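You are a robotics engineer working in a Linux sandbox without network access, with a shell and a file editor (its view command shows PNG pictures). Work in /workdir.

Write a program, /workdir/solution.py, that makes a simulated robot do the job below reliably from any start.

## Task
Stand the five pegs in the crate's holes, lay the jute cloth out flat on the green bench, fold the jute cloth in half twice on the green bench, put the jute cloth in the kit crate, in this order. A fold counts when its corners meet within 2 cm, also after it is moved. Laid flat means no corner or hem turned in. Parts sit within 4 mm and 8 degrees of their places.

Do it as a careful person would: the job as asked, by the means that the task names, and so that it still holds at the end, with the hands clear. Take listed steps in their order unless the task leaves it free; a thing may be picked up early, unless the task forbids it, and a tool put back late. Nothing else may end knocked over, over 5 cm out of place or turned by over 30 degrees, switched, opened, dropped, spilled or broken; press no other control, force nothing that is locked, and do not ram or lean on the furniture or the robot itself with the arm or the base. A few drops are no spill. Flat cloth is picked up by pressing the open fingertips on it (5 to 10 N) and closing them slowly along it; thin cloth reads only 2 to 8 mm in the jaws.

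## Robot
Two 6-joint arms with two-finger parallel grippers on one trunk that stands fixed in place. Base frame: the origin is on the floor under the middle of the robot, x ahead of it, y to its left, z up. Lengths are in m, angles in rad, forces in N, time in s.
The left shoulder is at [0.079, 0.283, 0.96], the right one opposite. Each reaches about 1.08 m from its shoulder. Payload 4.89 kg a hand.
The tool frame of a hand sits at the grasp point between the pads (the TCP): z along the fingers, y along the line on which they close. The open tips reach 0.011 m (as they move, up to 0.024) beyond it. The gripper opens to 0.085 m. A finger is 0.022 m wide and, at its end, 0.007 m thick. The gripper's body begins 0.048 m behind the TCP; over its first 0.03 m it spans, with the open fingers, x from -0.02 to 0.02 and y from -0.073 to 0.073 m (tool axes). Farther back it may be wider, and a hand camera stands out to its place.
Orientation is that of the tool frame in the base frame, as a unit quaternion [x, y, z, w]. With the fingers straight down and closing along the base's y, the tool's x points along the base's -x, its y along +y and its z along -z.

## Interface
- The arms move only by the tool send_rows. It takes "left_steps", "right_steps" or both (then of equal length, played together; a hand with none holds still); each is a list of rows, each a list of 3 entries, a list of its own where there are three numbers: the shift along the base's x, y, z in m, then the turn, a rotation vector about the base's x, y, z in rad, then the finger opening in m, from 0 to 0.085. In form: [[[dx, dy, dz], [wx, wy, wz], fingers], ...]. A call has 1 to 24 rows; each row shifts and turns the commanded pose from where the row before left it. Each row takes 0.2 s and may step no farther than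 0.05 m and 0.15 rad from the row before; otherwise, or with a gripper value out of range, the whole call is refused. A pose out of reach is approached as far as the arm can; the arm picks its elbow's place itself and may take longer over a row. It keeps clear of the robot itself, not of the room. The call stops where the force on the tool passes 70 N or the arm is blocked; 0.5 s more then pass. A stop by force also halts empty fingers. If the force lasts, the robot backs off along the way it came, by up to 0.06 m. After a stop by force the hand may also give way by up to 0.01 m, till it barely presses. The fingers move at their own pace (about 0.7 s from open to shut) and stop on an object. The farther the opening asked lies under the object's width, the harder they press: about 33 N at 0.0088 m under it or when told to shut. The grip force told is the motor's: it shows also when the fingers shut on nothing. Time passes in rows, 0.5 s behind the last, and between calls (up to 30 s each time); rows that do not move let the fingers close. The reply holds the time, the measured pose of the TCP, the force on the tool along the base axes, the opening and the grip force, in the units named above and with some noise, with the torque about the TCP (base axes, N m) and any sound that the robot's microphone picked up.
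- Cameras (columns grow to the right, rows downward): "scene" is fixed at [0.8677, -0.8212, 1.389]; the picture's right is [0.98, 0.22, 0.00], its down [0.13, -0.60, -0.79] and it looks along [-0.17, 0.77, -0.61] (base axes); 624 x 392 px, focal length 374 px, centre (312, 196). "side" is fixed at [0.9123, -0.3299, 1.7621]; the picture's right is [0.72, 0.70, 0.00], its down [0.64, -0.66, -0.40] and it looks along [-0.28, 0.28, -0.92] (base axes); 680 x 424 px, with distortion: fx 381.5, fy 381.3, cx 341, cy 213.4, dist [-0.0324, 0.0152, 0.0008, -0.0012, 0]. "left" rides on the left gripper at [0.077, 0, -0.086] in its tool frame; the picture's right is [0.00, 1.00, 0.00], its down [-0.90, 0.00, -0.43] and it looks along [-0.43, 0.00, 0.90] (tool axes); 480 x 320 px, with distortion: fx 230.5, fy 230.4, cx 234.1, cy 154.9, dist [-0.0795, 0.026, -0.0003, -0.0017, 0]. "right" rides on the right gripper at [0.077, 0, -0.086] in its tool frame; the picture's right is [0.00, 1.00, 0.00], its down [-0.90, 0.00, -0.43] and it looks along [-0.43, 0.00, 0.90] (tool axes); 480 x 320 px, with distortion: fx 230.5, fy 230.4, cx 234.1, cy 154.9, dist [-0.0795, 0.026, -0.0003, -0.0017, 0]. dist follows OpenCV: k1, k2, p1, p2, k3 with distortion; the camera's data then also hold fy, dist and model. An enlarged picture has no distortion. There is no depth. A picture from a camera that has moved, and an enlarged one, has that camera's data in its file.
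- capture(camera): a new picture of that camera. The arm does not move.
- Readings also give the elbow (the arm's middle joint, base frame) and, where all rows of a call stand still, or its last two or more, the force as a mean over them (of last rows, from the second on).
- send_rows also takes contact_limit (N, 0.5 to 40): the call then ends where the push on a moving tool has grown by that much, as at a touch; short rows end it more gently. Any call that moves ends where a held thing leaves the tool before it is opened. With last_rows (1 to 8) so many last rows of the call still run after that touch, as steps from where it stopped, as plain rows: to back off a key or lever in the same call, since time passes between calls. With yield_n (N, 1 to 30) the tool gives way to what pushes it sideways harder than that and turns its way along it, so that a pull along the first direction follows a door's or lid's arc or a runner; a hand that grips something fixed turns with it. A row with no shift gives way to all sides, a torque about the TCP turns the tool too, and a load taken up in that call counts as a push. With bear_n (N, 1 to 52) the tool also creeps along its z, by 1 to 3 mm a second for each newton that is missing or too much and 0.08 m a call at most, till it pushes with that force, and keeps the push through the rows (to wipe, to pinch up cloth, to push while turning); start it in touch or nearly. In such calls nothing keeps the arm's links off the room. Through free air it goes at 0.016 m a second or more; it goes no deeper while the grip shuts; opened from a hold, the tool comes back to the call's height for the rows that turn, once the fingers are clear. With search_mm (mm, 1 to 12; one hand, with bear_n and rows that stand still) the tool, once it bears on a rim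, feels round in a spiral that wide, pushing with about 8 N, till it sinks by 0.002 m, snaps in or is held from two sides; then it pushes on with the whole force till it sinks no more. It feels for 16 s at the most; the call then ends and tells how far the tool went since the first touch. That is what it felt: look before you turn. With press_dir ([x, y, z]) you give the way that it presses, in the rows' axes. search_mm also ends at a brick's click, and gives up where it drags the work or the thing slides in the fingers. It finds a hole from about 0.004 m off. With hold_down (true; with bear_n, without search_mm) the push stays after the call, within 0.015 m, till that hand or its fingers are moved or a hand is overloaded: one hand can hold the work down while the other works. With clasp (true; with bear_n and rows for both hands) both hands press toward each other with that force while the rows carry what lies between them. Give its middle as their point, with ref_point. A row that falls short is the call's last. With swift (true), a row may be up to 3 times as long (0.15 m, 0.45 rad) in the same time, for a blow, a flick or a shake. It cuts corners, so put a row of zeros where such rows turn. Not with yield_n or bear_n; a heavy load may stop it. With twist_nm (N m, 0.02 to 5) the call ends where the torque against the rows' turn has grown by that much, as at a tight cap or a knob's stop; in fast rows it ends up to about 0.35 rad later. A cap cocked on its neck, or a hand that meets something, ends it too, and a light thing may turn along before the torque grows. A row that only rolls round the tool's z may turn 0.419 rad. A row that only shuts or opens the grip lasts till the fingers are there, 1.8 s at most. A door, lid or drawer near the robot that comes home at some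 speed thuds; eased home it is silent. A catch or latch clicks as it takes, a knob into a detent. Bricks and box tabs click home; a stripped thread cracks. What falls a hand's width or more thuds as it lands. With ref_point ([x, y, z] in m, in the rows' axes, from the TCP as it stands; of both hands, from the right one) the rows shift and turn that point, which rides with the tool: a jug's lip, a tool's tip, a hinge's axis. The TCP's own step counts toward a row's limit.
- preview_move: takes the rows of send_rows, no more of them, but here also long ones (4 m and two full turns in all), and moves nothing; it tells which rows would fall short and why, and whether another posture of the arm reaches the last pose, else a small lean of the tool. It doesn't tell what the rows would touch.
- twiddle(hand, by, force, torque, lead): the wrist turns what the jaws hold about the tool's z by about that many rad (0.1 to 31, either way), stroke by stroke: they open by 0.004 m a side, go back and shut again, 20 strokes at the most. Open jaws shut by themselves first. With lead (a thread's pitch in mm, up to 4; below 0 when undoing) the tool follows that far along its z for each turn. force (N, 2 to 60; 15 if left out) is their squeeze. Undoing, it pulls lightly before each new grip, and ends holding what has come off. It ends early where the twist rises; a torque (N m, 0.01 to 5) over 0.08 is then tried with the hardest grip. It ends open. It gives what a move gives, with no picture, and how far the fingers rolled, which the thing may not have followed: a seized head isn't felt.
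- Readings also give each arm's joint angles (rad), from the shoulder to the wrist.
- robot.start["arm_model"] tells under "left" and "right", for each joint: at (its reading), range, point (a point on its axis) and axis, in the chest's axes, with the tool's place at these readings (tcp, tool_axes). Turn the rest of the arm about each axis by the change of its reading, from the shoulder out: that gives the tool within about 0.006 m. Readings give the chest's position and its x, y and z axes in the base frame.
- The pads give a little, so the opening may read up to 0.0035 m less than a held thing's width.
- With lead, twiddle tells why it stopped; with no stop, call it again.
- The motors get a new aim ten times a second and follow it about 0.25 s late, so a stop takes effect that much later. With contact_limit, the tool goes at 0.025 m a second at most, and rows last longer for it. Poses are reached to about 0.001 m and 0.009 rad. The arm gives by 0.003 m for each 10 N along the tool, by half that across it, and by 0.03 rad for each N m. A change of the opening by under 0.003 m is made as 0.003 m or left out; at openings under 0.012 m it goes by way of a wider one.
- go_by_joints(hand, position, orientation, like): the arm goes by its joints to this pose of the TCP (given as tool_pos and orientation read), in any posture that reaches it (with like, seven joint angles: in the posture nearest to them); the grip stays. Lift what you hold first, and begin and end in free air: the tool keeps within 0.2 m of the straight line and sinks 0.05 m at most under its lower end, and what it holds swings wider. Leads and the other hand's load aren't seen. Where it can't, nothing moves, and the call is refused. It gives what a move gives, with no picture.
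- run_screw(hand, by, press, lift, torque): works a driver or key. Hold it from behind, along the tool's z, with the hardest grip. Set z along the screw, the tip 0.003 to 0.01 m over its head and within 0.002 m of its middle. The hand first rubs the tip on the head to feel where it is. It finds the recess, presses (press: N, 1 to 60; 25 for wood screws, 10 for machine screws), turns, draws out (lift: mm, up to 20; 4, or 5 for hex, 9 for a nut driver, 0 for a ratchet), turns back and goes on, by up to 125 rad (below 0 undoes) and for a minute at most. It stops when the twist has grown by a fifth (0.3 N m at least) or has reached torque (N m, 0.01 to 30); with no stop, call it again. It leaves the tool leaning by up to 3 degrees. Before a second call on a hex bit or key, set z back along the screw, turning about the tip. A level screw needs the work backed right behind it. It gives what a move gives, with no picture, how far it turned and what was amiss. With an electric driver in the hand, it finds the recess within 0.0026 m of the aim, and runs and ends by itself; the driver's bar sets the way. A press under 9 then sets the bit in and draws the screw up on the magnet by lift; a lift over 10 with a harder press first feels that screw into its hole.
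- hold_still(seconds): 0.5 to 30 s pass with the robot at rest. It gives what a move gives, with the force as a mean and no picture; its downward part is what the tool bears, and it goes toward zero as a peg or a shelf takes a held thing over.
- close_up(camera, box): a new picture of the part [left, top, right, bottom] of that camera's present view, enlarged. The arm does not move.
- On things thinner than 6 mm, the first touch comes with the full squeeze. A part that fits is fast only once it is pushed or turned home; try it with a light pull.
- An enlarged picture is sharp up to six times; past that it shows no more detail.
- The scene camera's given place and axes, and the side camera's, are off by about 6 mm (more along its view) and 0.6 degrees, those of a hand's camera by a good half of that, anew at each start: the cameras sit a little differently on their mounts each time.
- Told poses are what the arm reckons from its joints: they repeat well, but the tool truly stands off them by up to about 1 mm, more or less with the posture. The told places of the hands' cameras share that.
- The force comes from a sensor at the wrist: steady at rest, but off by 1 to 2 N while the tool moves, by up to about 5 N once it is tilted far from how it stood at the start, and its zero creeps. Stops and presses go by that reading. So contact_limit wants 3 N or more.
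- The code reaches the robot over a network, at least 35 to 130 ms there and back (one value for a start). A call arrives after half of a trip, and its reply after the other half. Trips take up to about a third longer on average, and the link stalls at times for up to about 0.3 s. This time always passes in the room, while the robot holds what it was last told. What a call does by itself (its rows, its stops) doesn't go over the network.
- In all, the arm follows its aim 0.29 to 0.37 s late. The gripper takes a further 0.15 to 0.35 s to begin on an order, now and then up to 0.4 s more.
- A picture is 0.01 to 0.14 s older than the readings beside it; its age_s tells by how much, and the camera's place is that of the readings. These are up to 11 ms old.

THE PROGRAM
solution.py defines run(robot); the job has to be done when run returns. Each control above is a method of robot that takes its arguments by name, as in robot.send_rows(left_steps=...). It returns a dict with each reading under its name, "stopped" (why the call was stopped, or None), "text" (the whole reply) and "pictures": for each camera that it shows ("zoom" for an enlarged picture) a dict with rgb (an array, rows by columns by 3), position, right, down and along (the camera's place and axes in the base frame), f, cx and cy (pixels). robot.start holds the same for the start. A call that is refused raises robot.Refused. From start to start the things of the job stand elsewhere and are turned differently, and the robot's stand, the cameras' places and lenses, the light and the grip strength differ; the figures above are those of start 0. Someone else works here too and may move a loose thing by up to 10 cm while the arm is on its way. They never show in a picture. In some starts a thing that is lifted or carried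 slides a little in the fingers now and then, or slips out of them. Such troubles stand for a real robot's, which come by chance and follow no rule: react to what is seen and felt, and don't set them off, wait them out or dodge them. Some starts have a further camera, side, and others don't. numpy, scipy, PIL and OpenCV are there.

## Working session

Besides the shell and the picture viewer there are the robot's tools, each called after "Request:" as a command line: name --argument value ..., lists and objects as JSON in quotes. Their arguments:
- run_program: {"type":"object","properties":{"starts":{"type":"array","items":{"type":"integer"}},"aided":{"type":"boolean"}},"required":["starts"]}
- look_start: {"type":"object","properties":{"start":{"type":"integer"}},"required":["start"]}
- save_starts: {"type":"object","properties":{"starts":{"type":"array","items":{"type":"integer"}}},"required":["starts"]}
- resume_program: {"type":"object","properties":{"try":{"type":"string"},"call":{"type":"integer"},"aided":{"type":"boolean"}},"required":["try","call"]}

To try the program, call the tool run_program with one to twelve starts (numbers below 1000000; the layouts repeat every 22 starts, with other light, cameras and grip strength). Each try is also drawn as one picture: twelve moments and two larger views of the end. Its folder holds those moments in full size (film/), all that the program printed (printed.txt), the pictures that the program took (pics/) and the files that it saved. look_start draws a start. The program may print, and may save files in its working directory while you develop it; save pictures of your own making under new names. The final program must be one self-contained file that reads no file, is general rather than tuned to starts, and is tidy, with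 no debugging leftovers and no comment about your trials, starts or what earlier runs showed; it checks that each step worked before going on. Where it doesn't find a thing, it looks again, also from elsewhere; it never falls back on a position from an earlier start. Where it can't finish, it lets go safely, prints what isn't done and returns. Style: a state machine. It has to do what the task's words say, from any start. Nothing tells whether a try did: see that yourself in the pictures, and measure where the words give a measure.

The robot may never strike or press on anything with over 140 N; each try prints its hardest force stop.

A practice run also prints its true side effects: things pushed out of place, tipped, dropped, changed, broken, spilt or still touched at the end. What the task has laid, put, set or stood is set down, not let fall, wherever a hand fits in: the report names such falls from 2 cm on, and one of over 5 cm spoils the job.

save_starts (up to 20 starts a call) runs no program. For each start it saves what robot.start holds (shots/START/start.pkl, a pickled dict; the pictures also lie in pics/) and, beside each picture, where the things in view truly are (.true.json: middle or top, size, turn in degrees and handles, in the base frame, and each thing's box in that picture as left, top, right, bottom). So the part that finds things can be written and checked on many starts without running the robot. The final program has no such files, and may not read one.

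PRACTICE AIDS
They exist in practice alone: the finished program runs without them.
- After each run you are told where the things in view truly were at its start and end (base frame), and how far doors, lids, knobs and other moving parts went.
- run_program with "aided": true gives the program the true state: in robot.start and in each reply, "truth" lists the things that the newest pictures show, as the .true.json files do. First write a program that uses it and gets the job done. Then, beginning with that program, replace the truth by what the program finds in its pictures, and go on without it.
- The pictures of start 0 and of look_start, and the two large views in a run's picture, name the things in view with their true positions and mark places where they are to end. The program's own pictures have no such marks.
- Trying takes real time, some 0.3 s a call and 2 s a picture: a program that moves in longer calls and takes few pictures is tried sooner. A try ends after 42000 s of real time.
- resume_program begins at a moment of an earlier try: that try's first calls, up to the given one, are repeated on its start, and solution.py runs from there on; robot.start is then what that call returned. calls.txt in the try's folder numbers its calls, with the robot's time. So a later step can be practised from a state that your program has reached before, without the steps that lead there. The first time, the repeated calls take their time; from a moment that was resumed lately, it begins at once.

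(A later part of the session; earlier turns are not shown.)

```bash
cd /workdir && cat src/c_see.py src/d_arms.py
```

```text
# ---------------------------------------------------------------- finding things

def tints(colours):
    """Red and blue relative to green, and the brightness; all three are 1 on the bench."""
    red, green, blue = np.moveaxis(colours + 0.05, -1, 0)
    return red / green, blue / green, green / 1.05


def is_bench(colours):
    red, blue, bright = tints(colours)
    return (red < 1.18) & (blue < 1.17) & (blue > 0.7) & (bright > 0.2)


def is_yellow(colours, gloss=0.0):
    red, blue, _ = tints(colours)
    return (red > 1.25) & (blue < 0.58 + gloss)


def is_brown(colours):
    red, blue, _ = tints(colours)
    return (red > 1.3) & (blue > 0.55) & (blue < 1.1)


def disc(radius):
    return cv2.getStructuringElement(cv2.MORPH_ELLIPSE, (2 * radius + 1,) * 2)


def morph(mask, how, radius):
    return cv2.morphologyEx(mask.astype(np.uint8), how, disc(radius)) > 0


def regions(mask):
    """The connected parts of a mask as index arrays, largest first."""
    labels, _ = ndimage.label(mask)
    return sorted(ndimage.value_indices(labels, ignore_value=0).values(), key=lambda cells: -len(cells[0]))


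def level_grid(middle, half_x, half_y):
    """The points of a level rectangle, a millimetre apart, with x along the first axis."""
    x, y = np.arange(-half_x, half_x, 0.001), np.arange(-half_y, half_y, 0.001)
    return middle + x[:, None, None] * X + y[None, :, None] * Y


def find_front(view, middle):
    """The x of the bench's front edge, near middle; None if it does not show."""
    points = level_grid(middle, 0.2, 0.25)
    colours = view.colours(points)
    parts = regions(morph(is_bench(colours), cv2.MORPH_OPEN, 3))
    if not parts:
        return None
    rows, columns = parts[0]
    first = ndimage.minimum(rows, columns, np.unique(columns))
    row = int(np.median(first))
    if row < 10 or np.mean(np.abs(first - row) < 4) < 0.4 or not colours[row - 10, len(colours[0]) // 2].any():
        return None
    return points[row, 0, 0] - 0.0005


def find_holes(view, middle, half_x, half_y):
    """Middles of the round dark spots in pale wood, on the level of middle."""
    points = level_grid(middle, half_x, half_y)
    colours = view.colours(points)
    shade = np.log(colours[..., 0] + 0.1)
    ring = disc(10) - np.pad(disc(8), 2)
    rim = cv2.erode(ndimage.gaussian_filter(shade, 1), ring)
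    deep = (rim - ndimage.gaussian_filter(shade, 2) > 0.15) & (rim > 0.15)
    holes = []
    for cells in regions(deep):
        hole = points[cells].mean(0)
        near = distance(points, hole) < 0.009
        weight = np.clip((np.percentile(shade[near], 70) - shade[near] - 0.08) / 0.15, 0, 1)
        if weight.sum() > 30 and np.average(is_yellow(colours[near]), weights=weight) < 0.5:
            holes.append(np.average(points[near], axis=0, weights=weight))
    return holes


def find_heads(view, middle, half_x, half_y):
    """Middles of the heads of standing pegs, on the level of middle."""
    points = level_grid(middle, half_x, half_y)
    room = ndimage.distance_transform_edt(ndimage.binary_fill_holes(is_yellow(view.colours(points), 0.14)))
    return [np.average(points[cells], axis=0, weights=room[cells] - 9) for cells in regions(room > 9.5)]


def find_row(points, slack, within):
    """Five evenly spaced places from right to left with one of the points at each; None if there are none."""
    rows = []
    for first, last in combinations(sorted(points, key=lambda p: p[1]), 2):
        if abs(distance(first, last) / (HOLE_PITCH * (PEG_COUNT - 1)) - 1) < slack:
            found = [nearest(points, place, within) for place in np.linspace(first, last, PEG_COUNT)]
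            if all(p is not None for p in found):
                steps = np.arange(PEG_COUNT)
                step, start = np.polyfit(steps, found, 1)
                row = start + steps[:, None] * step
                rows.append((distance(row, found).sum(), row))
    return min(rows, key=lambda r: r[0])[1] if rows else None


def find_tip(view, peg):
    """The ray to the tip of a held peg that is about where peg (head, tip) says; None if it does not show."""
    axis, sight = unit(peg[1] - peg[0]), unit(peg[1] - view.pos)
    side = unit(np.cross(axis, sight))
    ahead = np.cross(sight, side)
    along, across = np.arange(-0.016, 0.025, 0.00025), np.arange(-0.012, 0.012, 0.00025)
    points = peg[1] + along[:, None, None] * ahead + across[None, :, None] * side
    parts = [cells for cells in regions(is_yellow(view.colours(points))) if cells[0].min() == 0]
    if not parts or not 20 < parts[0][0].max() < len(along) - 2:
        return None
    rows, columns = parts[0]
    end = along[rows.max()] - 0.002 * abs(axis @ sight)
    return view.ray(peg[1] + end * ahead + across[columns[rows > rows.max() - 16]].mean() * side)


def find_lying(view, middle, half_x, half_y):
    """Head and tip of each yellow thing that looks like a single peg lying on the level of middle."""
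    points = level_grid(middle, half_x, half_y)
    pegs = []
    for cells in regions(morph(is_yellow(view.colours(points)), cv2.MORPH_CLOSE, 3)):
        spots = points[cells]
        if not 350 < len(spots) < 2500:
            continue
        axis = np.linalg.eigh(np.cov(spots.T))[1][:, -1]
        along, across = np.array([axis, np.cross(Z, axis)]) @ (spots - spots.mean(0)).T
        if np.ptp(across[along > along.max() - 0.015]) > np.ptp(across[along < along.min() + 0.015]):
            along = -along
        head = (along < along.min() + 0.03) & (np.abs(across) > 0.007)
        if 0.06 < np.ptp(along) < 0.15 and head.any():
            pegs.append(np.array([spots[head].mean(0), spots[along > along.max() - 0.002].mean(0)]))
    return pegs


def fit_peg(guess, slack, head_rays=(), tip_rays=(), tip_level=None):
    """Head and tip of a peg from rays to them; slack tells how far each may be from the guess."""
    def misfit(values):
        peg = values.reshape(2, 3)
        terms = [((peg - guess) / np.reshape(slack, (2, 1))).ravel(), [(distance(*peg) - PEG_SPAN) / 0.001]]
        for end, rays in zip(peg, (head_rays, tip_rays)):
            terms += [np.cross(end - origin, way) / 0.0005 for origin, way in rays]
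        if tip_level is not None:
            terms.append([(peg[1, 2] - tip_level) / 0.0002])
        return np.concatenate(terms)

    return optimize.least_squares(misfit, np.ravel(guess), x_scale=0.001).x.reshape(2, 3)


class Footprint:
    """A rectangle on the bench; left and right are the y of its outermost corners."""

    def __init__(self, middle, along, length, width):
        self.middle, self.along, self.across = middle, along, np.cross(Z, along)
        self.half = np.array([length, width]) / 2
        self.left, self.right = middle[1] + np.array([1, -1]) * (self.half @ np.abs([along[1], along[0]]))

    def covers(self, points, margin):
        offset = (points - self.middle) @ np.array([self.along, self.across]).T
        return (np.abs(offset) < self.half + margin).all(-1)


class Crate(Footprint):
    """The crate, placed by the row of holes in its near rail (from right to left)."""

    def __init__(self, holes):
        self.holes, self.rail = holes, holes.mean(0)
        along = np.cross(unit(holes[-1] - holes[0]), Z)
        super().__init__(self.rail + along * (CRATE_LENGTH - RAIL_WIDTH) / 2, along, CRATE_LENGTH, CRATE_WIDTH)
        self.floor = at(self.middle + along * (RAIL_WIDTH - CRATE_WALL) / 2, self.rail[2] - HOLE_DEPTH)


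def block_under(heads):
    middle, size, turn = cv2.minAreaRect(np.float32(heads)[:, :2].copy())
    return Footprint(at(middle, 0), Rotation.from_euler("z", turn, degrees=True).apply(X), *np.add(size, 2 * BLOCK_RIM))


def find_cloth(views, points, others):
    """Those of the points that the cloth covers; others are the footprints of the wooden things."""
    brown = np.any([is_brown(view.colours(points)) for view in views], axis=0)
    for other in others:
        brown &= ~other.covers(points, 0.008)
    parts = regions(morph(morph(brown, cv2.MORPH_OPEN, 3), cv2.MORPH_ERODE, 2))
    if not parts or len(parts[0][0]) < 1000:
        raise Setback("the cloth is not in sight")
    return points[parts[0]]


def newly_covered(before, after, points):
    """The area of pale wood at those points that cloth has come to cover between two pictures."""
    gain = tints(after.colours(points))[0] - tints(before.colours(points))[0]
    return (ndimage.gaussian_filter(gain, 2) > 0.06).sum() * 1e-6


def corner(points, a, b):
    """The corner of a patch whose two edges there face the ways a and b."""
    near = points[distance(points, points[np.argmax(points @ (a + b))]) < 0.022]
    return a * (near @ a).max() + b * (near @ b).max() + Z * near[0, 2]


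def near_hem(cloth):
    """The two ends of the cloth's longest straight edge that faces the robot."""
    hull = cv2.approxPolyDP(cv2.convexHull(cloth[:, :2].astype(np.float32)), 0.008, True)[:, 0]
    edges = np.roll(hull, -1, 0) - hull
    across = -unit(at(edges[np.argmin(edges[:, 1])], 0))
    return {hand: corner(cloth, np.cross(Z, across), SIDE[hand] * across) for hand in HANDS}


def far_corners(cloth):
    return {hand: corner(cloth, X, SIDE[hand] * Y) for hand in HANDS}


def measure_cloth(cloth):
    """The lengths of its two sides, the widths of its two ends, and how much of a corner is missing at most."""
    near, far = near_hem(cloth), far_corners(cloth)
    return (np.array([distance(near[hand], far[hand]) for hand in HANDS]),
            np.array([distance(*ends.values()) for ends in (near, far)]),
            max(distance(cloth, end).min() for end in (*near.values(), *far.values())))


# ---------------------------------------------------------------- moving

Pose = namedtuple("Pose", "pos rot gap", defaults=(None, None, None))  # what is left out stays as it is


def upright(yaw):
    """Fingers straight down; at yaw 0 they close along y and the camera is on the robot's side."""
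    return Rotation.from_euler("z", yaw) * Rotation.from_quat([0, 1, 0, 0])


def lean(rot, toward, angle):
    """rot with the fingers swung toward a level direction."""
    return Rotation.from_rotvec(np.cross(unit(toward), Z) * angle) * rot


def pitched(toward, angle):
    """Fingers swung toward a level direction, closing across it, with the camera beneath them."""
    return lean(upright(heading(toward)), toward, angle)


def edgewise(pitch=0.0, yaw=-np.pi / 2):
    """Fingers swung forward; at a yaw of a quarter turn they close in the plane of that swing."""
    return lean(upright(yaw), X, pitch)


def tip_reach(gap):
    """How far the fingertips stand beyond the TCP."""
    return np.interp(gap, (0.02, 0.04, 0.06, FULL_GAP), (0.024, 0.022, 0.0185, 0.011))


def by_tips(tips, rot, gap=None):
    return Pose(tips - rot.apply(Z) * tip_reach(gap or 0), rot, gap)


def shifted(pose, shift):
    return pose._replace(pos=pose.pos + shift)


class Arms:
    """Both arms: their latest readings, their cameras, and moves along straight legs."""

    def __init__(self, robot):
        self.robot = robot
        self.reply = robot.start
        self.asked = dict.fromkeys(HANDS, FULL_GAP)
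        self.loaded = set()
        self.cameras = {}
        chest = np.array(robot.start["chest position"])
        self.shoulder = {hand: chest + robot.start["arm_model"][hand]["point"][0] for hand in HANDS}

    def pos(self, hand):
        return np.array(self.reply[hand + "_tool_pos"])

    def rot(self, hand):
        return Rotation.from_quat(self.reply[hand + "_orientation"])

    def gap(self, hand):
        return self.reply[hand + "_finger_gap"]

    def tips(self, hand):
        return self.pos(hand) + self.rot(hand).apply(Z) * tip_reach(self.gap(hand))

    def to_tool(self, hand, points):
        return self.rot(hand).inv().apply(points - self.pos(hand))

    def to_base(self, hand, points):
        return self.pos(hand) + self.rot(hand).apply(points)

    def holds(self, hand):
        return self.asked[hand] == 0 and self.gap(hand) > 0.0007

    def outward(self, hand, point):
        return unit(at(point - self.shoulder[hand], 0))

    def reaches(self, hand, pose):
        fingers = pose.rot.apply(Z)
        wrist = pose.pos - HAND_LENGTH * fingers - self.shoulder[hand]
        out = np.sqrt(max(wrist[0] ** 2 + wrist[1] ** 2 - WRIST_OFFSET ** 2, 0))
        plane = heading(wrist) + SIDE[hand] * np.arctan2(WRIST_OFFSET, out)
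        pitch = np.arctan2(fingers @ (np.cos(plane), np.sin(plane), 0), -fingers[2])
        return np.hypot(out - WRIST_LINK * np.cos(pitch), wrist[2] - WRIST_LINK * np.sin(pitch)) < ARM_LENGTH

    def reaching_all(self, tips, rot, gap=None, toward=X):
        """For each hand in tips, the pose with its fingertips there, leaning as much further as the arms' length asks."""
        for angle in np.arange(0, 0.91, 0.05):
            poses = {hand: by_tips(np.asarray(tips[hand]), lean(rot, toward, angle), gap) for hand in tips}
            if all(self.reaches(*item) for item in poses.items()):
                break
        return poses

    def reaching(self, hand, tips, rot, gap=None, toward=X):
        return self.reaching_all({hand: tips}, rot, gap, toward)[hand]

    def capture(self, hand):
        return self.robot.capture(camera=hand)["pictures"][hand]

    def look(self, hand):
        view = View(self.capture(hand), *self.cameras[hand])
        if self.asked[hand] == FULL_GAP:
            view.hide_fingers(self.pos(hand), self.rot(hand))
        return view

    def rows(self, paths, steps):
        """The rows of each hand from where it stands, and the leg that each row belongs to."""
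        now = {hand: Pose(self.pos(hand), self.rot(hand), self.asked[hand]) for hand in paths}
        rows, legs = {hand: [] for hand in paths}, []
        for leg, step in enumerate(steps):
            changes = {}
            for hand, path in paths.items():
                goal = Pose(*(old if new is None else new for new, old in zip(path[leg], now[hand])))
                changes[hand] = goal.pos - now[hand].pos, (goal.rot * now[hand].rot.inv()).as_rotvec()
                now[hand] = goal
            count = max(int(max(np.linalg.norm(shift) / step, np.linalg.norm(turn) / 0.14)) + 1
                        for shift, turn in changes.values())
            for hand, (shift, turn) in changes.items():
                rows[hand] += [[(shift / count).tolist(), (turn / count).tolist(), float(now[hand].gap)]] * count
            legs += [leg] * count
        return rows, legs

    def follow(self, paths, step=0.045, **options):
        """Takes the hands through their poses in time with each other; step is the way per row, or one for each leg.

        Returns whether a contact_limit ended the move.
        """
        steps = np.broadcast_to(step, len(next(iter(paths.values()))))
        rows, legs = self.rows(paths, steps)
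        for first in range(0, len(legs), 24):
            sent = {hand: rows[hand][first:first + 24] for hand in paths}
            self.reply = self.robot.send_rows(**{hand + "_steps": sent[hand] for hand in paths}, **options)
            stopped, text = self.reply["stopped"], self.reply["text"]
            cut = re.search(r"stopped in row (\d+)", text)
            row = min(first + int(cut[1]) if cut else first + 24, len(legs)) - 1
            self.asked.update({hand: rows[hand][row][2] for hand in paths})
            self.loaded -= {hand for hand in paths if self.asked[hand] > 0}
            for hand in self.loaded:
                if not self.holds(hand):
                    raise Setback(f"the {hand} hand lost its hold")
            if "out of reach" in text:
                raise Setback("a place is out of reach")
            if stopped and "left the tool" in stopped and not options and len(legs) > row + 1:
                return self.follow({hand: self.rest_of(path, legs[row]) for hand, path in paths.items()},
                                   steps[legs[row]:])
            if stopped and "contact_limit" in options:
                return True
            if stopped:
                raise Setback(stopped)
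        return False

    @staticmethod
    def rest_of(path, leg):
        """The path from that leg on, its first pose filled in from the earlier ones."""
        filled = (next((value for value in reversed(values) if value is not None), None)
                  for values in zip(*path[:leg + 1]))
        return [Pose(*filled), *path[leg + 1:]]

    def move(self, step=0.045, **goals):
        """Takes the hands straight to their poses and lets them settle."""
        self.follow({hand: [goal, Pose()] for hand, goal in goals.items()}, step)

    def feel(self, hand, goal, step, force):
        """Moves gently; returns whether the hand, or what it holds, met something on the way."""
        return self.follow({hand: [goal]}, step, contact_limit=force)

    def confirm_grip(self, hand, least, most):
        if not least < self.gap(hand) < most:
            raise Setback(f"the {hand} hand did not get hold")
        self.loaded.add(hand)
```

```bash
cd /workdir && cat src/e_pegs.py; ls dev; cat dev/wrap.py dev/r_all.py dev/r_n.py dev/v.sh dev/r_st.py
```

```text
# ---------------------------------------------------------------- the job

class Job:
    """A state machine: each state is a method that does one step and returns the next state."""

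    def __init__(self, robot):
        self.arms = Arms(robot)
        self.top = self.front = self.crate = None  # the bench's height, its front edge's x, the crate
        self.free = []  # numbers of the empty holes
        self.block_spot = None  # where standing pegs were last seen
        self.drawn = []  # where the heads of the drawn pegs stood
        self.target = None  # the peg to take next: its head, or head and tip of a fallen one
        self.peg = None  # head and tip of the held peg in the tool frame
        self.cloth = None  # the points that the cloth covered at the last look
        self.stage = HEAP  # how far the cloth has come
        self.grips = None  # the y of the middle between the hands that hold a hem, and their distance
        self.empty_crate = None  # a view of the crate just before the cloth goes in
        self.fumbles = 0  # failed tries with the present peg
        self.done = 0  # how many of the STEPS are done

    # ---- getting to know the place

    def survey(self):
        self.calibrate()
        self.find_crate()
        guess = self.crate.rail[0] - 0.08
        for _ in range(4):
            camera = np.array([guess + 0.03, self.crate.left, self.top])
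            self.arms.move(right=Pose(camera + (0.04, 0, 0.2), lean(upright(0), X, -0.35)))
            edge = find_front(self.arms.look("right"), camera)
            if edge is not None and 0 < camera[0] - edge < 0.07:
                self.front = edge
                return self.choose_peg
            guess = guess - 0.1 if edge is None else edge
        raise Setback("the bench's front edge is not in sight")

    def calibrate(self):
        """Learns how each hand's camera sits and how the bench looks in it, from three pictures."""
        arms, shots = self.arms, {hand: [] for hand in HANDS}
        height = max(arms.pos(hand)[2] for hand in HANDS)
        for x, y in ((0.66, 0.36), (0.74, 0.3), (0.68, 0.26)):
            arms.move(**{hand: Pose(np.array([x, SIDE[hand] * y, height]), upright(0), FULL_GAP) for hand in HANDS})
            for hand in HANDS:
                shots[hand].append((arms.capture(hand), arms.pos(hand), arms.rot(hand)))
        for hand in HANDS:
            arms.cameras[hand] = (np.median([mount_error(*shot) for shot in shots[hand]], axis=0),
                                  bench_green([shot[0] for shot in shots[hand]]))

    def find_crate(self):
        """Finds the empty holes; the height of their rail, and so of the bench, follows from their spacing."""
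        arms = self.arms
        height = arms.pos("right")[2]
        for x, y in ((0.68, -0.26), (0.68, -0.48), (0.8, -0.36), (0.58, -0.36), (0.72, -0.1)):
            arms.move(right=arms.reaching("right", (x, y, height), upright(0), FULL_GAP))
            holes = self.measure_row(0.35)
            if holes is not None:
                arms.move(right=self.over_rail(holes.mean(0)))
                holes = self.measure_row(arms.look("right").pos[2] - holes[0, 2])
            if holes is not None:
                self.crate, self.top = Crate(holes), holes[0, 2] - RAIL_HEIGHT
                return
        raise Setback("the crate is not in sight")

    def measure_row(self, depth):
        view = self.arms.look("right")
        row = find_row(find_holes(view, view.pos + (0.1, 0, -depth), 0.2, 0.35), 0.35, 0.003)
        if row is None:
            return None
        return view.pos + (row - view.pos) * HOLE_PITCH / distance(row[0], row[1])

    def over_rail(self, rail):
        return self.arms.reaching("right", rail + (0.04, 0, 0.19), upright(0),
                                  None if self.arms.holds("right") else FULL_GAP)

    def read_crate(self):
        """Looks where the crate stands now and which of its holes are empty; returns the view."""
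        rail = self.crate.rail
        for shift in (0 * X, 0.06 * Z - 0.04 * X, 0.06 * Z + 0.08 * Y, 0.06 * Z - 0.08 * Y):
            self.arms.move(right=self.over_rail(rail + shift))
            view = self.arms.look("right")
            holes = find_holes(view, rail, 0.2, 0.3)
            heads = [at(head, rail[2]) for head in find_heads(view, at(rail, self.top + HEAD_HEIGHT), 0.2, 0.3)]
            row = find_row(holes + heads, 0.07, 0.009)
            if row is not None:
                break
        else:
            raise Setback("the crate is not in sight")
        seen = [nearest(holes, place, 0.009) for place in row]
        self.free = [k for k, place in enumerate(row) if nearest(heads, place, 0.009) is None]
        if distance(row, self.crate.holes).max() > 0.009:
            self.crate = Crate(row)
        if self.free:
            self.crate = Crate(self.crate.holes + np.mean([seen[k] - self.crate.holes[k] for k in self.free], axis=0))
        return view

    # ---- pegs

    def meeting_point(self):
        """Where a peg's head is while it changes hands."""
        return np.array([self.front + 0.15, self.crate.left + 0.25, self.top + 0.16])

    def choose_peg(self):
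        self.read_crate()
        if not self.free:
            self.done = 1
            return self.judge_cloth
        meeting = self.meeting_point()
        spots = [meeting + (dx, dy, 0) for dx, dy in ((0, 0.28), (0.15, 0.28), (0, 0.45), (0.1, 0.12))]
        for spot in ([] if self.block_spot is None else [self.block_spot]) + spots:
            heads = self.see_standing(spot)
            if heads:
                self.block_spot = np.mean(heads, axis=0)
                self.target = min(heads, key=lambda head: distance(head, meeting))
                return self.draw_peg
        return self.find_fallen

    def see_standing(self, spot):
        """The heads of the pegs that stand near spot: unlike lying ones, they show at one place from two sides."""
        arms, sights = self.arms, []
        for shift in (0.035 * Y, -0.035 * Y):
            arms.move(left=arms.reaching("left", at(spot + shift, self.top + 0.3), upright(0), FULL_GAP))
            sights.append(find_heads(arms.look("left"), at(spot, self.top + HEAD_HEIGHT), 0.25, 0.25))
        return [head for head in sights[1]
                if nearest(sights[0], head, 0.007) is not None and not self.crate.covers(head, 0.02)]

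    def draw_peg(self):
        arms, head = self.arms, self.target
        for _ in range(3):
            outward = arms.outward("left", head)
            rot = arms.reaching("left", head + 0.06 * Z, pitched(outward, HEAD_PITCH), toward=outward).rot
            arms.move(left=Pose(head - 0.07 * rot.apply(Z), rot, 0.045))
            seen = nearest(find_heads(arms.look("left"), head, 0.15, 0.15), head, 0.15)
            if seen is None:
                raise Setback("the peg is no longer there")
            moved, head = distance(seen, head), seen
            if moved < 0.008:
                break
            arms.move(left=Pose(arms.pos("left") + 0.02 * Z))
        self.take_peg("left", np.array([head, head - PEG_SPAN * Z]), Pose(head - 0.009 * rot.apply(Z), rot), HEAD_WIDTH)
        self.drawn.append(head)
        arms.move(0.02, left=Pose(arms.pos("left") + 0.055 * Z))
        return self.pass_peg

    def take_peg(self, hand, peg, grip, width):
        arms = self.arms
        if arms.feel(hand, grip, 0.01, 8):
            if distance(arms.pos(hand), grip.pos) > 0.006:
                raise Setback("something is in the way of the fingers")
            arms.follow({hand: [Pose(arms.pos(hand) + 0.002 * Z)]})
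        arms.follow({hand: [Pose(gap=0)]})
        arms.confirm_grip(hand, width - 0.004, width + 0.003)
        self.peg = arms.to_tool(hand, peg) * (1, 0, 1)

    def peg_pitch(self):
        """The angle between the held peg and the fingers."""
        axis = self.peg[1] - self.peg[0]
        return np.arctan2(axis[0], axis[2])

    def pass_peg(self):
        arms, head = self.arms, self.meeting_point()
        rot = pitched(-Y, min(self.peg_pitch(), (self.peg_pitch() + SHAFT_PITCH) / 2))
        offer = Pose(head - rot.apply(self.peg[0]), rot)
        peg = offer.pos + rot.apply(self.peg)
        ready = shifted(self.shaft_grip(peg), 0.02 * Z - 0.09 * Y)
        arms.follow({"left": [offer, Pose(), Pose()], "right": [shifted(ready, 0.08 * Z), ready, Pose()]})
        peg = arms.to_base("left", self.peg)
        rays = [ray for ray in (find_tip(arms.look(hand), peg) for hand in HANDS) if ray is not None]
        peg = fit_peg(peg, (0.002, 0.008), tip_rays=rays)
        if arms.feel("right", self.shaft_grip(peg), 0.02, 8):
            raise Setback("the right hand met the peg")
        arms.follow({"right": [Pose(gap=0)]})
        arms.confirm_grip("right", 0.006, 0.012)
        self.peg = arms.to_tool("right", peg) * (1, 0, 1)
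        arms.follow({"left": [Pose(gap=0.045)]})
        arms.move(left=Pose(arms.pos("left") - 0.06 * rot.apply(Z) + 0.02 * Z))
        return self.set_peg

    @staticmethod
    def shaft_grip(peg):
        axis = unit(peg[1] - peg[0])
        rot = pitched(Y, SHAFT_PITCH + np.arctan2(axis[1], -axis[2]))
        return Pose(peg[0] + SHAFT_GRIP * axis - 0.012 * rot.apply(Z), rot, 0.035)

    def peg_over(self, point):
        """The right hand's pose that has its peg upright with the tip at point."""
        rot = pitched(self.crate.along, self.peg_pitch())
        return Pose(point - rot.apply(self.peg[1]), rot)

    def see_peg(self, view, tip_level=None):
        peg = self.arms.to_base("right", self.peg)
        ray = find_tip(view, peg)
        if ray is None:
            raise Setback("the peg's tip is not where it should be")
        self.peg = self.arms.to_tool("right", fit_peg(peg, (0.003, 0.005), tip_rays=[ray], tip_level=tip_level))

    def set_peg(self):
        """Rests the tip on the rail beside the hole, where one picture shows exactly how far off it is, then sets it."""
        arms, crate = self.arms, self.crate
        hole = crate.holes[self.free[0]]
        between_pegs = self.free != list(range(self.free[0], PEG_COUNT))
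        entry = hole - 0.06 * crate.along if between_pegs else hole + 0.09 * crate.across
        arms.move(right=self.peg_over(entry + 0.025 * Z))
        for within in (0.012, 0.005):
            view = arms.look("right")
            self.see_peg(view)
            hole = nearest(find_holes(view, hole, 0.04, 0.04), hole, within)
            if hole is None:
                raise Setback("the hole is no longer there")
            beside = hole + 0.013 * crate.along * (-1 if between_pegs else 0) + 0.013 * crate.across * (not between_pegs)
            arms.move(0.025, right=self.peg_over(beside + 0.012 * Z))
        if not arms.feel("right", self.peg_over(beside - 0.008 * Z), 0.002, 4):
            raise Setback("the peg did not meet the rail")
        for _ in range(3):
            self.see_peg(arms.look("right"), hole[2])
            arms.follow({"right": [Pose(arms.pos("right") + 0.004 * Z), self.peg_over(hole + 0.004 * Z), Pose()]}, 0.01)
            arms.feel("right", self.peg_over(hole - (HOLE_DEPTH + 0.003) * Z), 0.004, 5)
            if arms.to_base("right", self.peg[1])[2] < hole[2] - HOLE_DEPTH + 0.006:
                break
        else:
            raise Setback("the peg does not go into the hole")
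        arms.follow({"right": [Pose(gap=0.03)]})
        back = arms.pos("right") - 0.05 * crate.along + 0.02 * Z
        arms.follow({"right": [Pose(back), Pose(back + 0.1 * Z)]}, (0.02, 0.045))
        self.fumbles = 0
        return self.choose_peg

    # ---- fallen pegs

    def standing_heads(self):
        return [at(hole, self.top + HEAD_HEIGHT) for k, hole in enumerate(self.crate.holes) if k not in self.free]

    def lying_pegs(self, view, middle, half):
        """What looks like a lying peg in that picture and is none of those that stand in the crate."""
        return [peg for peg in find_lying(view, middle, half, half)
                if all(distance(view.ray(peg[0])[1], view.ray(head)[1]) > 0.06 for head in self.standing_heads())]

    def find_fallen(self):
        arms = self.arms
        for dx, height in ((0.13, 0.25), (0.3, 0.25), (0.02, 0.18)):
            for hand, dy in (("left", 0.45), ("right", -0.1), ("left", 0.2), ("right", 0.08), ("left", 0.7),
                             ("right", -0.3)):
                spot = np.array([self.front + dx, self.crate.left + dy, self.top + HEAD_WIDTH / 2])
                arms.move(**self.resting() | {hand: arms.reaching(hand, spot + height * Z, upright(0), FULL_GAP)})
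                pegs = self.lying_pegs(arms.look(hand), spot, 0.3)
                if pegs:
                    self.target = pegs[0]
                    return self.pick_fallen
        raise Setback("no peg is in sight")

    def measure_fallen(self, hand):
        """Head and tip of the fallen peg, from several sides."""
        arms, peg, sights = self.arms, self.target, []
        middle = peg.mean(0)
        for dx, dy in ((0.04, 0.05), (0.04, -0.05), (-0.03, 0), (0.1, 0)):
            arms.move(**self.resting() | {hand: arms.reaching(hand, middle + (dx, dy, 0.15), upright(0), FULL_GAP)})
            view = arms.look(hand)
            seen = [found for found in self.lying_pegs(view, middle, 0.15) if distance(found, peg).max() < 0.05]
            sights += [[view.ray(end) for end in found] for found in seen[:1]]
            if len(sights) == 2:
                return fit_peg(peg, (0.02, 0.02), *zip(*sights))
        raise Setback("the fallen peg does not show clearly")

    def pick_fallen(self):
        """Takes the peg by its head where the left hand can; else moves it by its shaft to where it can."""
        arms = self.arms
        hand = "left" if self.target[:, 1].mean() > self.crate.left + 0.15 else "right"
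        peg = self.measure_fallen(hand)
        axis = unit(peg[1] - peg[0])
        yaw = heading(-axis)
        tries, self.fumbles = self.fumbles, self.fumbles + 1
        by_head = hand == "left" and abs(yaw) < 2.3 and tries == 0
        if by_head:
            spot, width = peg[0], HEAD_WIDTH
        else:
            spot, width = peg[0] + axis * (0.04, 0.04, 0.07, 0.022)[tries % 4], SHAFT_WIDTH
            if np.cos(yaw) * (-1) ** (tries // 2) < -0.6:
                yaw = heading(axis)
        yaw = np.clip(yaw, -2.6, 2.6)
        grip = arms.reaching(hand, spot - 0.008 * Z, upright(yaw), width + 0.018, arms.outward(hand, spot))
        arms.follow({hand: [shifted(grip, 0.15 * Z), shifted(grip, 0.11 * Z), Pose()]})
        self.take_peg(hand, peg, grip, width)
        self.fumbles = 0
        arms.move(0.025, **{hand: Pose(at(arms.pos(hand), self.top + 0.17))})
        if by_head:
            return self.pass_peg
        self.lay_peg(hand)
        return self.choose_peg

    def lay_peg(self, hand):
        """Lays the held peg down under the meeting point, its tip to the left."""
        arms, side = self.arms, np.sign(self.peg_pitch())
        rot = pitched(-side * Y, side * max(abs(self.peg_pitch()) - np.pi / 2, -0.8))
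        held = rot.apply(self.peg)
        low = Pose(at(self.meeting_point(), self.top) - at(held[0], held[:, 2].min()), rot)
        arms.follow({hand: [Pose(rot=upright(0)), shifted(low, 0.15 * Z), shifted(low, 0.05 * Z)]})
        arms.feel(hand, low, 0.005, 4)
        arms.follow({hand: [Pose(gap=0.04)]})
        arms.follow({hand: [Pose(arms.pos(hand) + 0.15 * Z)]})

an5.py
base.py
cl1.py
cl2.py
cl3.py
cl4.py
core.py
cs.py
e1.py
e10.py
e2.py
e3.py
e4.py
e5.py
e6.py
e7.py
e8.py
e9.py
ed.py
fp.py
fp_gen.py
h.py
kin.py
last.sh
last3.sh
lay.py
lg.py
mkres.py
mont.py
of.py
p0.py
p1.py
p2.py
pp.py
q.py
r_all.py
r_edge.py
r_f2.py
r_f3.py
r_f4.py
r_n.py
r_sl.py
r_slip.py
r_st.py
r_t.py
r_t2.py
r_v.py
r_z.py
reach.py
sheet.py
show2.py
showlog.py
summ.py
summ2.py
v.sh
view.py
wrap.py
z2.py
zm.sh


# ======== dev wrapper
import json as _json
def log(**k):
    with open('log.jsonl','a') as f: f.write(_json.dumps(k,default=lambda o:np.round(o,4).tolist())+'\n')
class Spy:
    def __init__(s,r): s.r=r; s.start=r.start; s.Refused=r.Refused; s.truth=r.start.get('truth',[]); s.clock=r.start['clock']; s.n=0
    def __getattr__(s,name):
        def call(**k):
            rep=getattr(s.r,name)(**k); s.n+=1; s.truth=rep.get('truth',s.truth); s.clock=rep.get('clock',s.clock)
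            if name=='send_rows':
                odd=[l for l in rep["text"].split("\n") if not l.startswith(("clock","left_","right_","chest","left joints","right joints","stops so far"))]
                odd=[o for o in odd if 'changed by as much' not in o]
                if 'bear_n' in k: log(tag='bear',t=s.clock,n=s.n,gaps=[rep[h+'_finger_gap'] for h in HANDS],f=[rep[h+'_ft_force'] for h in HANDS],p=[rep[h+'_tool_pos'] for h in HANDS])
                if odd: log(t=s.clock,n=s.n,odd=odd)
            return rep
        return call
    def things(s,name): return [t for t in s.truth if t['name']==name]
def spied(robot):
    spy=Spy(robot); job=Job(spy); A=job.arms
    def truth():
        c=spy.things('jute cloth'); k=[t for t in spy.things('kit crate') if 'centre' in t]
        return dict(C=c[0]['own_corners'] if c else None,Q=c[0]['corners'] if c else None,open=c[0]['lies_open'] if c else None,crate=[*k[0]['centre'],k[0]['yaw']] if k else None,
                    pegs=[[*t['centre'],t['tilt']] for t in spy.things('ground peg')])
    def hook(name,extra=None):
        f=getattr(job,name)
        def g(*a,**k):
            try: r=f(*a,**k)
            except Setback as e:
                log(tag=name,t=spy.clock,n=spy.n,setback=str(e),gaps=[A.gap(h) for h in HANDS],**truth()); raise
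            log(tag=name,t=spy.clock,n=spy.n,gaps=[A.gap(h) for h in HANDS],**truth(),**(extra(r,*a) if extra else {})); return r
        g.__name__=name; setattr(job,name,g)
    hook('survey',lambda r:dict(top=job.top,front=job.front,holes=job.crate.holes,cams={h:np.r_[c[0],c[1]] for h,c in A.cameras.items()}))
    hook('read_crate',lambda r:dict(holes=job.crate.holes,free=job.free))
    hook('take_peg',lambda r,h,p,g,w:dict(peg=p))
    hook('measure_fallen',lambda r,h:dict(peg=r))
    hook('see_peg',lambda r,v,l=None:dict(peg=A.to_base('right',job.peg),level=l))
    hook('see_cloth',lambda r,*a:dict(near=r,far=far_corners(job.cloth),lane=round(job.lane(),3),area=len(job.cloth)))
    hook('judge_cloth',lambda r:dict(sizes=np.hstack(measure_cloth(job.cloth)),next=r.__name__))
    for n in ('choose_peg','draw_peg','pass_peg','set_peg','find_fallen','pick_fallen','lay_peg','recover_peg','recover_cloth','take_overhang','spread','fold','turn_cloth','stow','check_crate','draw_onto_bench'): hook(n)
    return job,spy
def zoom(job,spy,p,half=0.13,cam='scene'):
    spy.__dict__.setdefault('sv',{})
    if cam not in spy.sv: spy.sv[cam]=View(spy.capture(camera=cam)['pictures'][cam])
    v=spy.sv[cam]; c=v.pixels(np.array(p)); r=half*v.focus[0]/distance(p,v.pos)
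    spy.close_up(camera=cam,box=np.clip([c[0]-r,c[1]-r*0.7,c[0]+r,c[1]+r*0.7],0,v.rgb.shape[1::-1]*2).astype(int).tolist())
def mark(job,spy,name=''):
    c=spy.things('jute cloth')
    if c: log(tag='mark',t=spy.clock,n=spy.n,name=name,gaps=[job.arms.gap(h) for h in HANDS],C=c[0]['own_corners'],open=c[0]['lies_open'],tips=[job.arms.tips(h) for h in HANDS])
def run(robot):
    job,spy=spied(robot); job.run()
def run(robot):
    globals().update(VAR.get('g',{}))
    job,spy=restored(robot); job.stage=VAR['stage']; A=job.arms
    follow=A.follow; on=[False]
    def fol(paths,*a,**k):
        r=follow(paths,*a,**k)
        if on[0] and A.loaded:
            p=np.mean([A.tips(h) for h in A.loaded],axis=0); zoom(job,spy,at(p,(p[2]+job.top)/2),0.33); mark(job,spy)
        return r
    A.follow=fol
    state=job.judge_cloth
    for _ in range(VAR['n']):
        on[0]=state.__name__ in VAR.get('z','')
        try: state=state()
        except Setback as e:
            print(state.__name__,e); zoom(job,spy,(job.front+0.15,job.lane(),job.top+0.1),0.4)
            if not VAR.get('rec'): return
            state=job.recover()
        if state is None: break
#!/bin/bash
# v.sh run runner 'dict(...)'
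cd /workdir; echo "VAR=$3" > dev/r_v.py; cat dev/$2.py >> dev/r_v.py; python3 dev/mkres.py $1 r_v
def run(robot):
    job,spy=restored(robot); job.stage=1; A=job.arms
    job.see_cloth(); job.take_hem()
    for k in range(8):
        A.follow({h:[Pose()]*4 for h in HANDS})
        C=np.array(spy.things('jute cloth')[0]['own_corners'])*1000
        print(k,[A.reply[h+'_ft_force'] for h in HANDS],[A.gap(h) for h in HANDS],round(1000*(A.pos('left')[1]-A.pos('right')[1]),1),C[0,1]-C[1,1],C[3,1]-C[2,1])
        if k%2==0: zoom(job,spy,(job.front+0.05,job.lane(),job.top+0.17),0.24)
        A.follow({h:[Pose(A.pos(h)+SIDE[h]*0.001*Y)] for h in HANDS})
```

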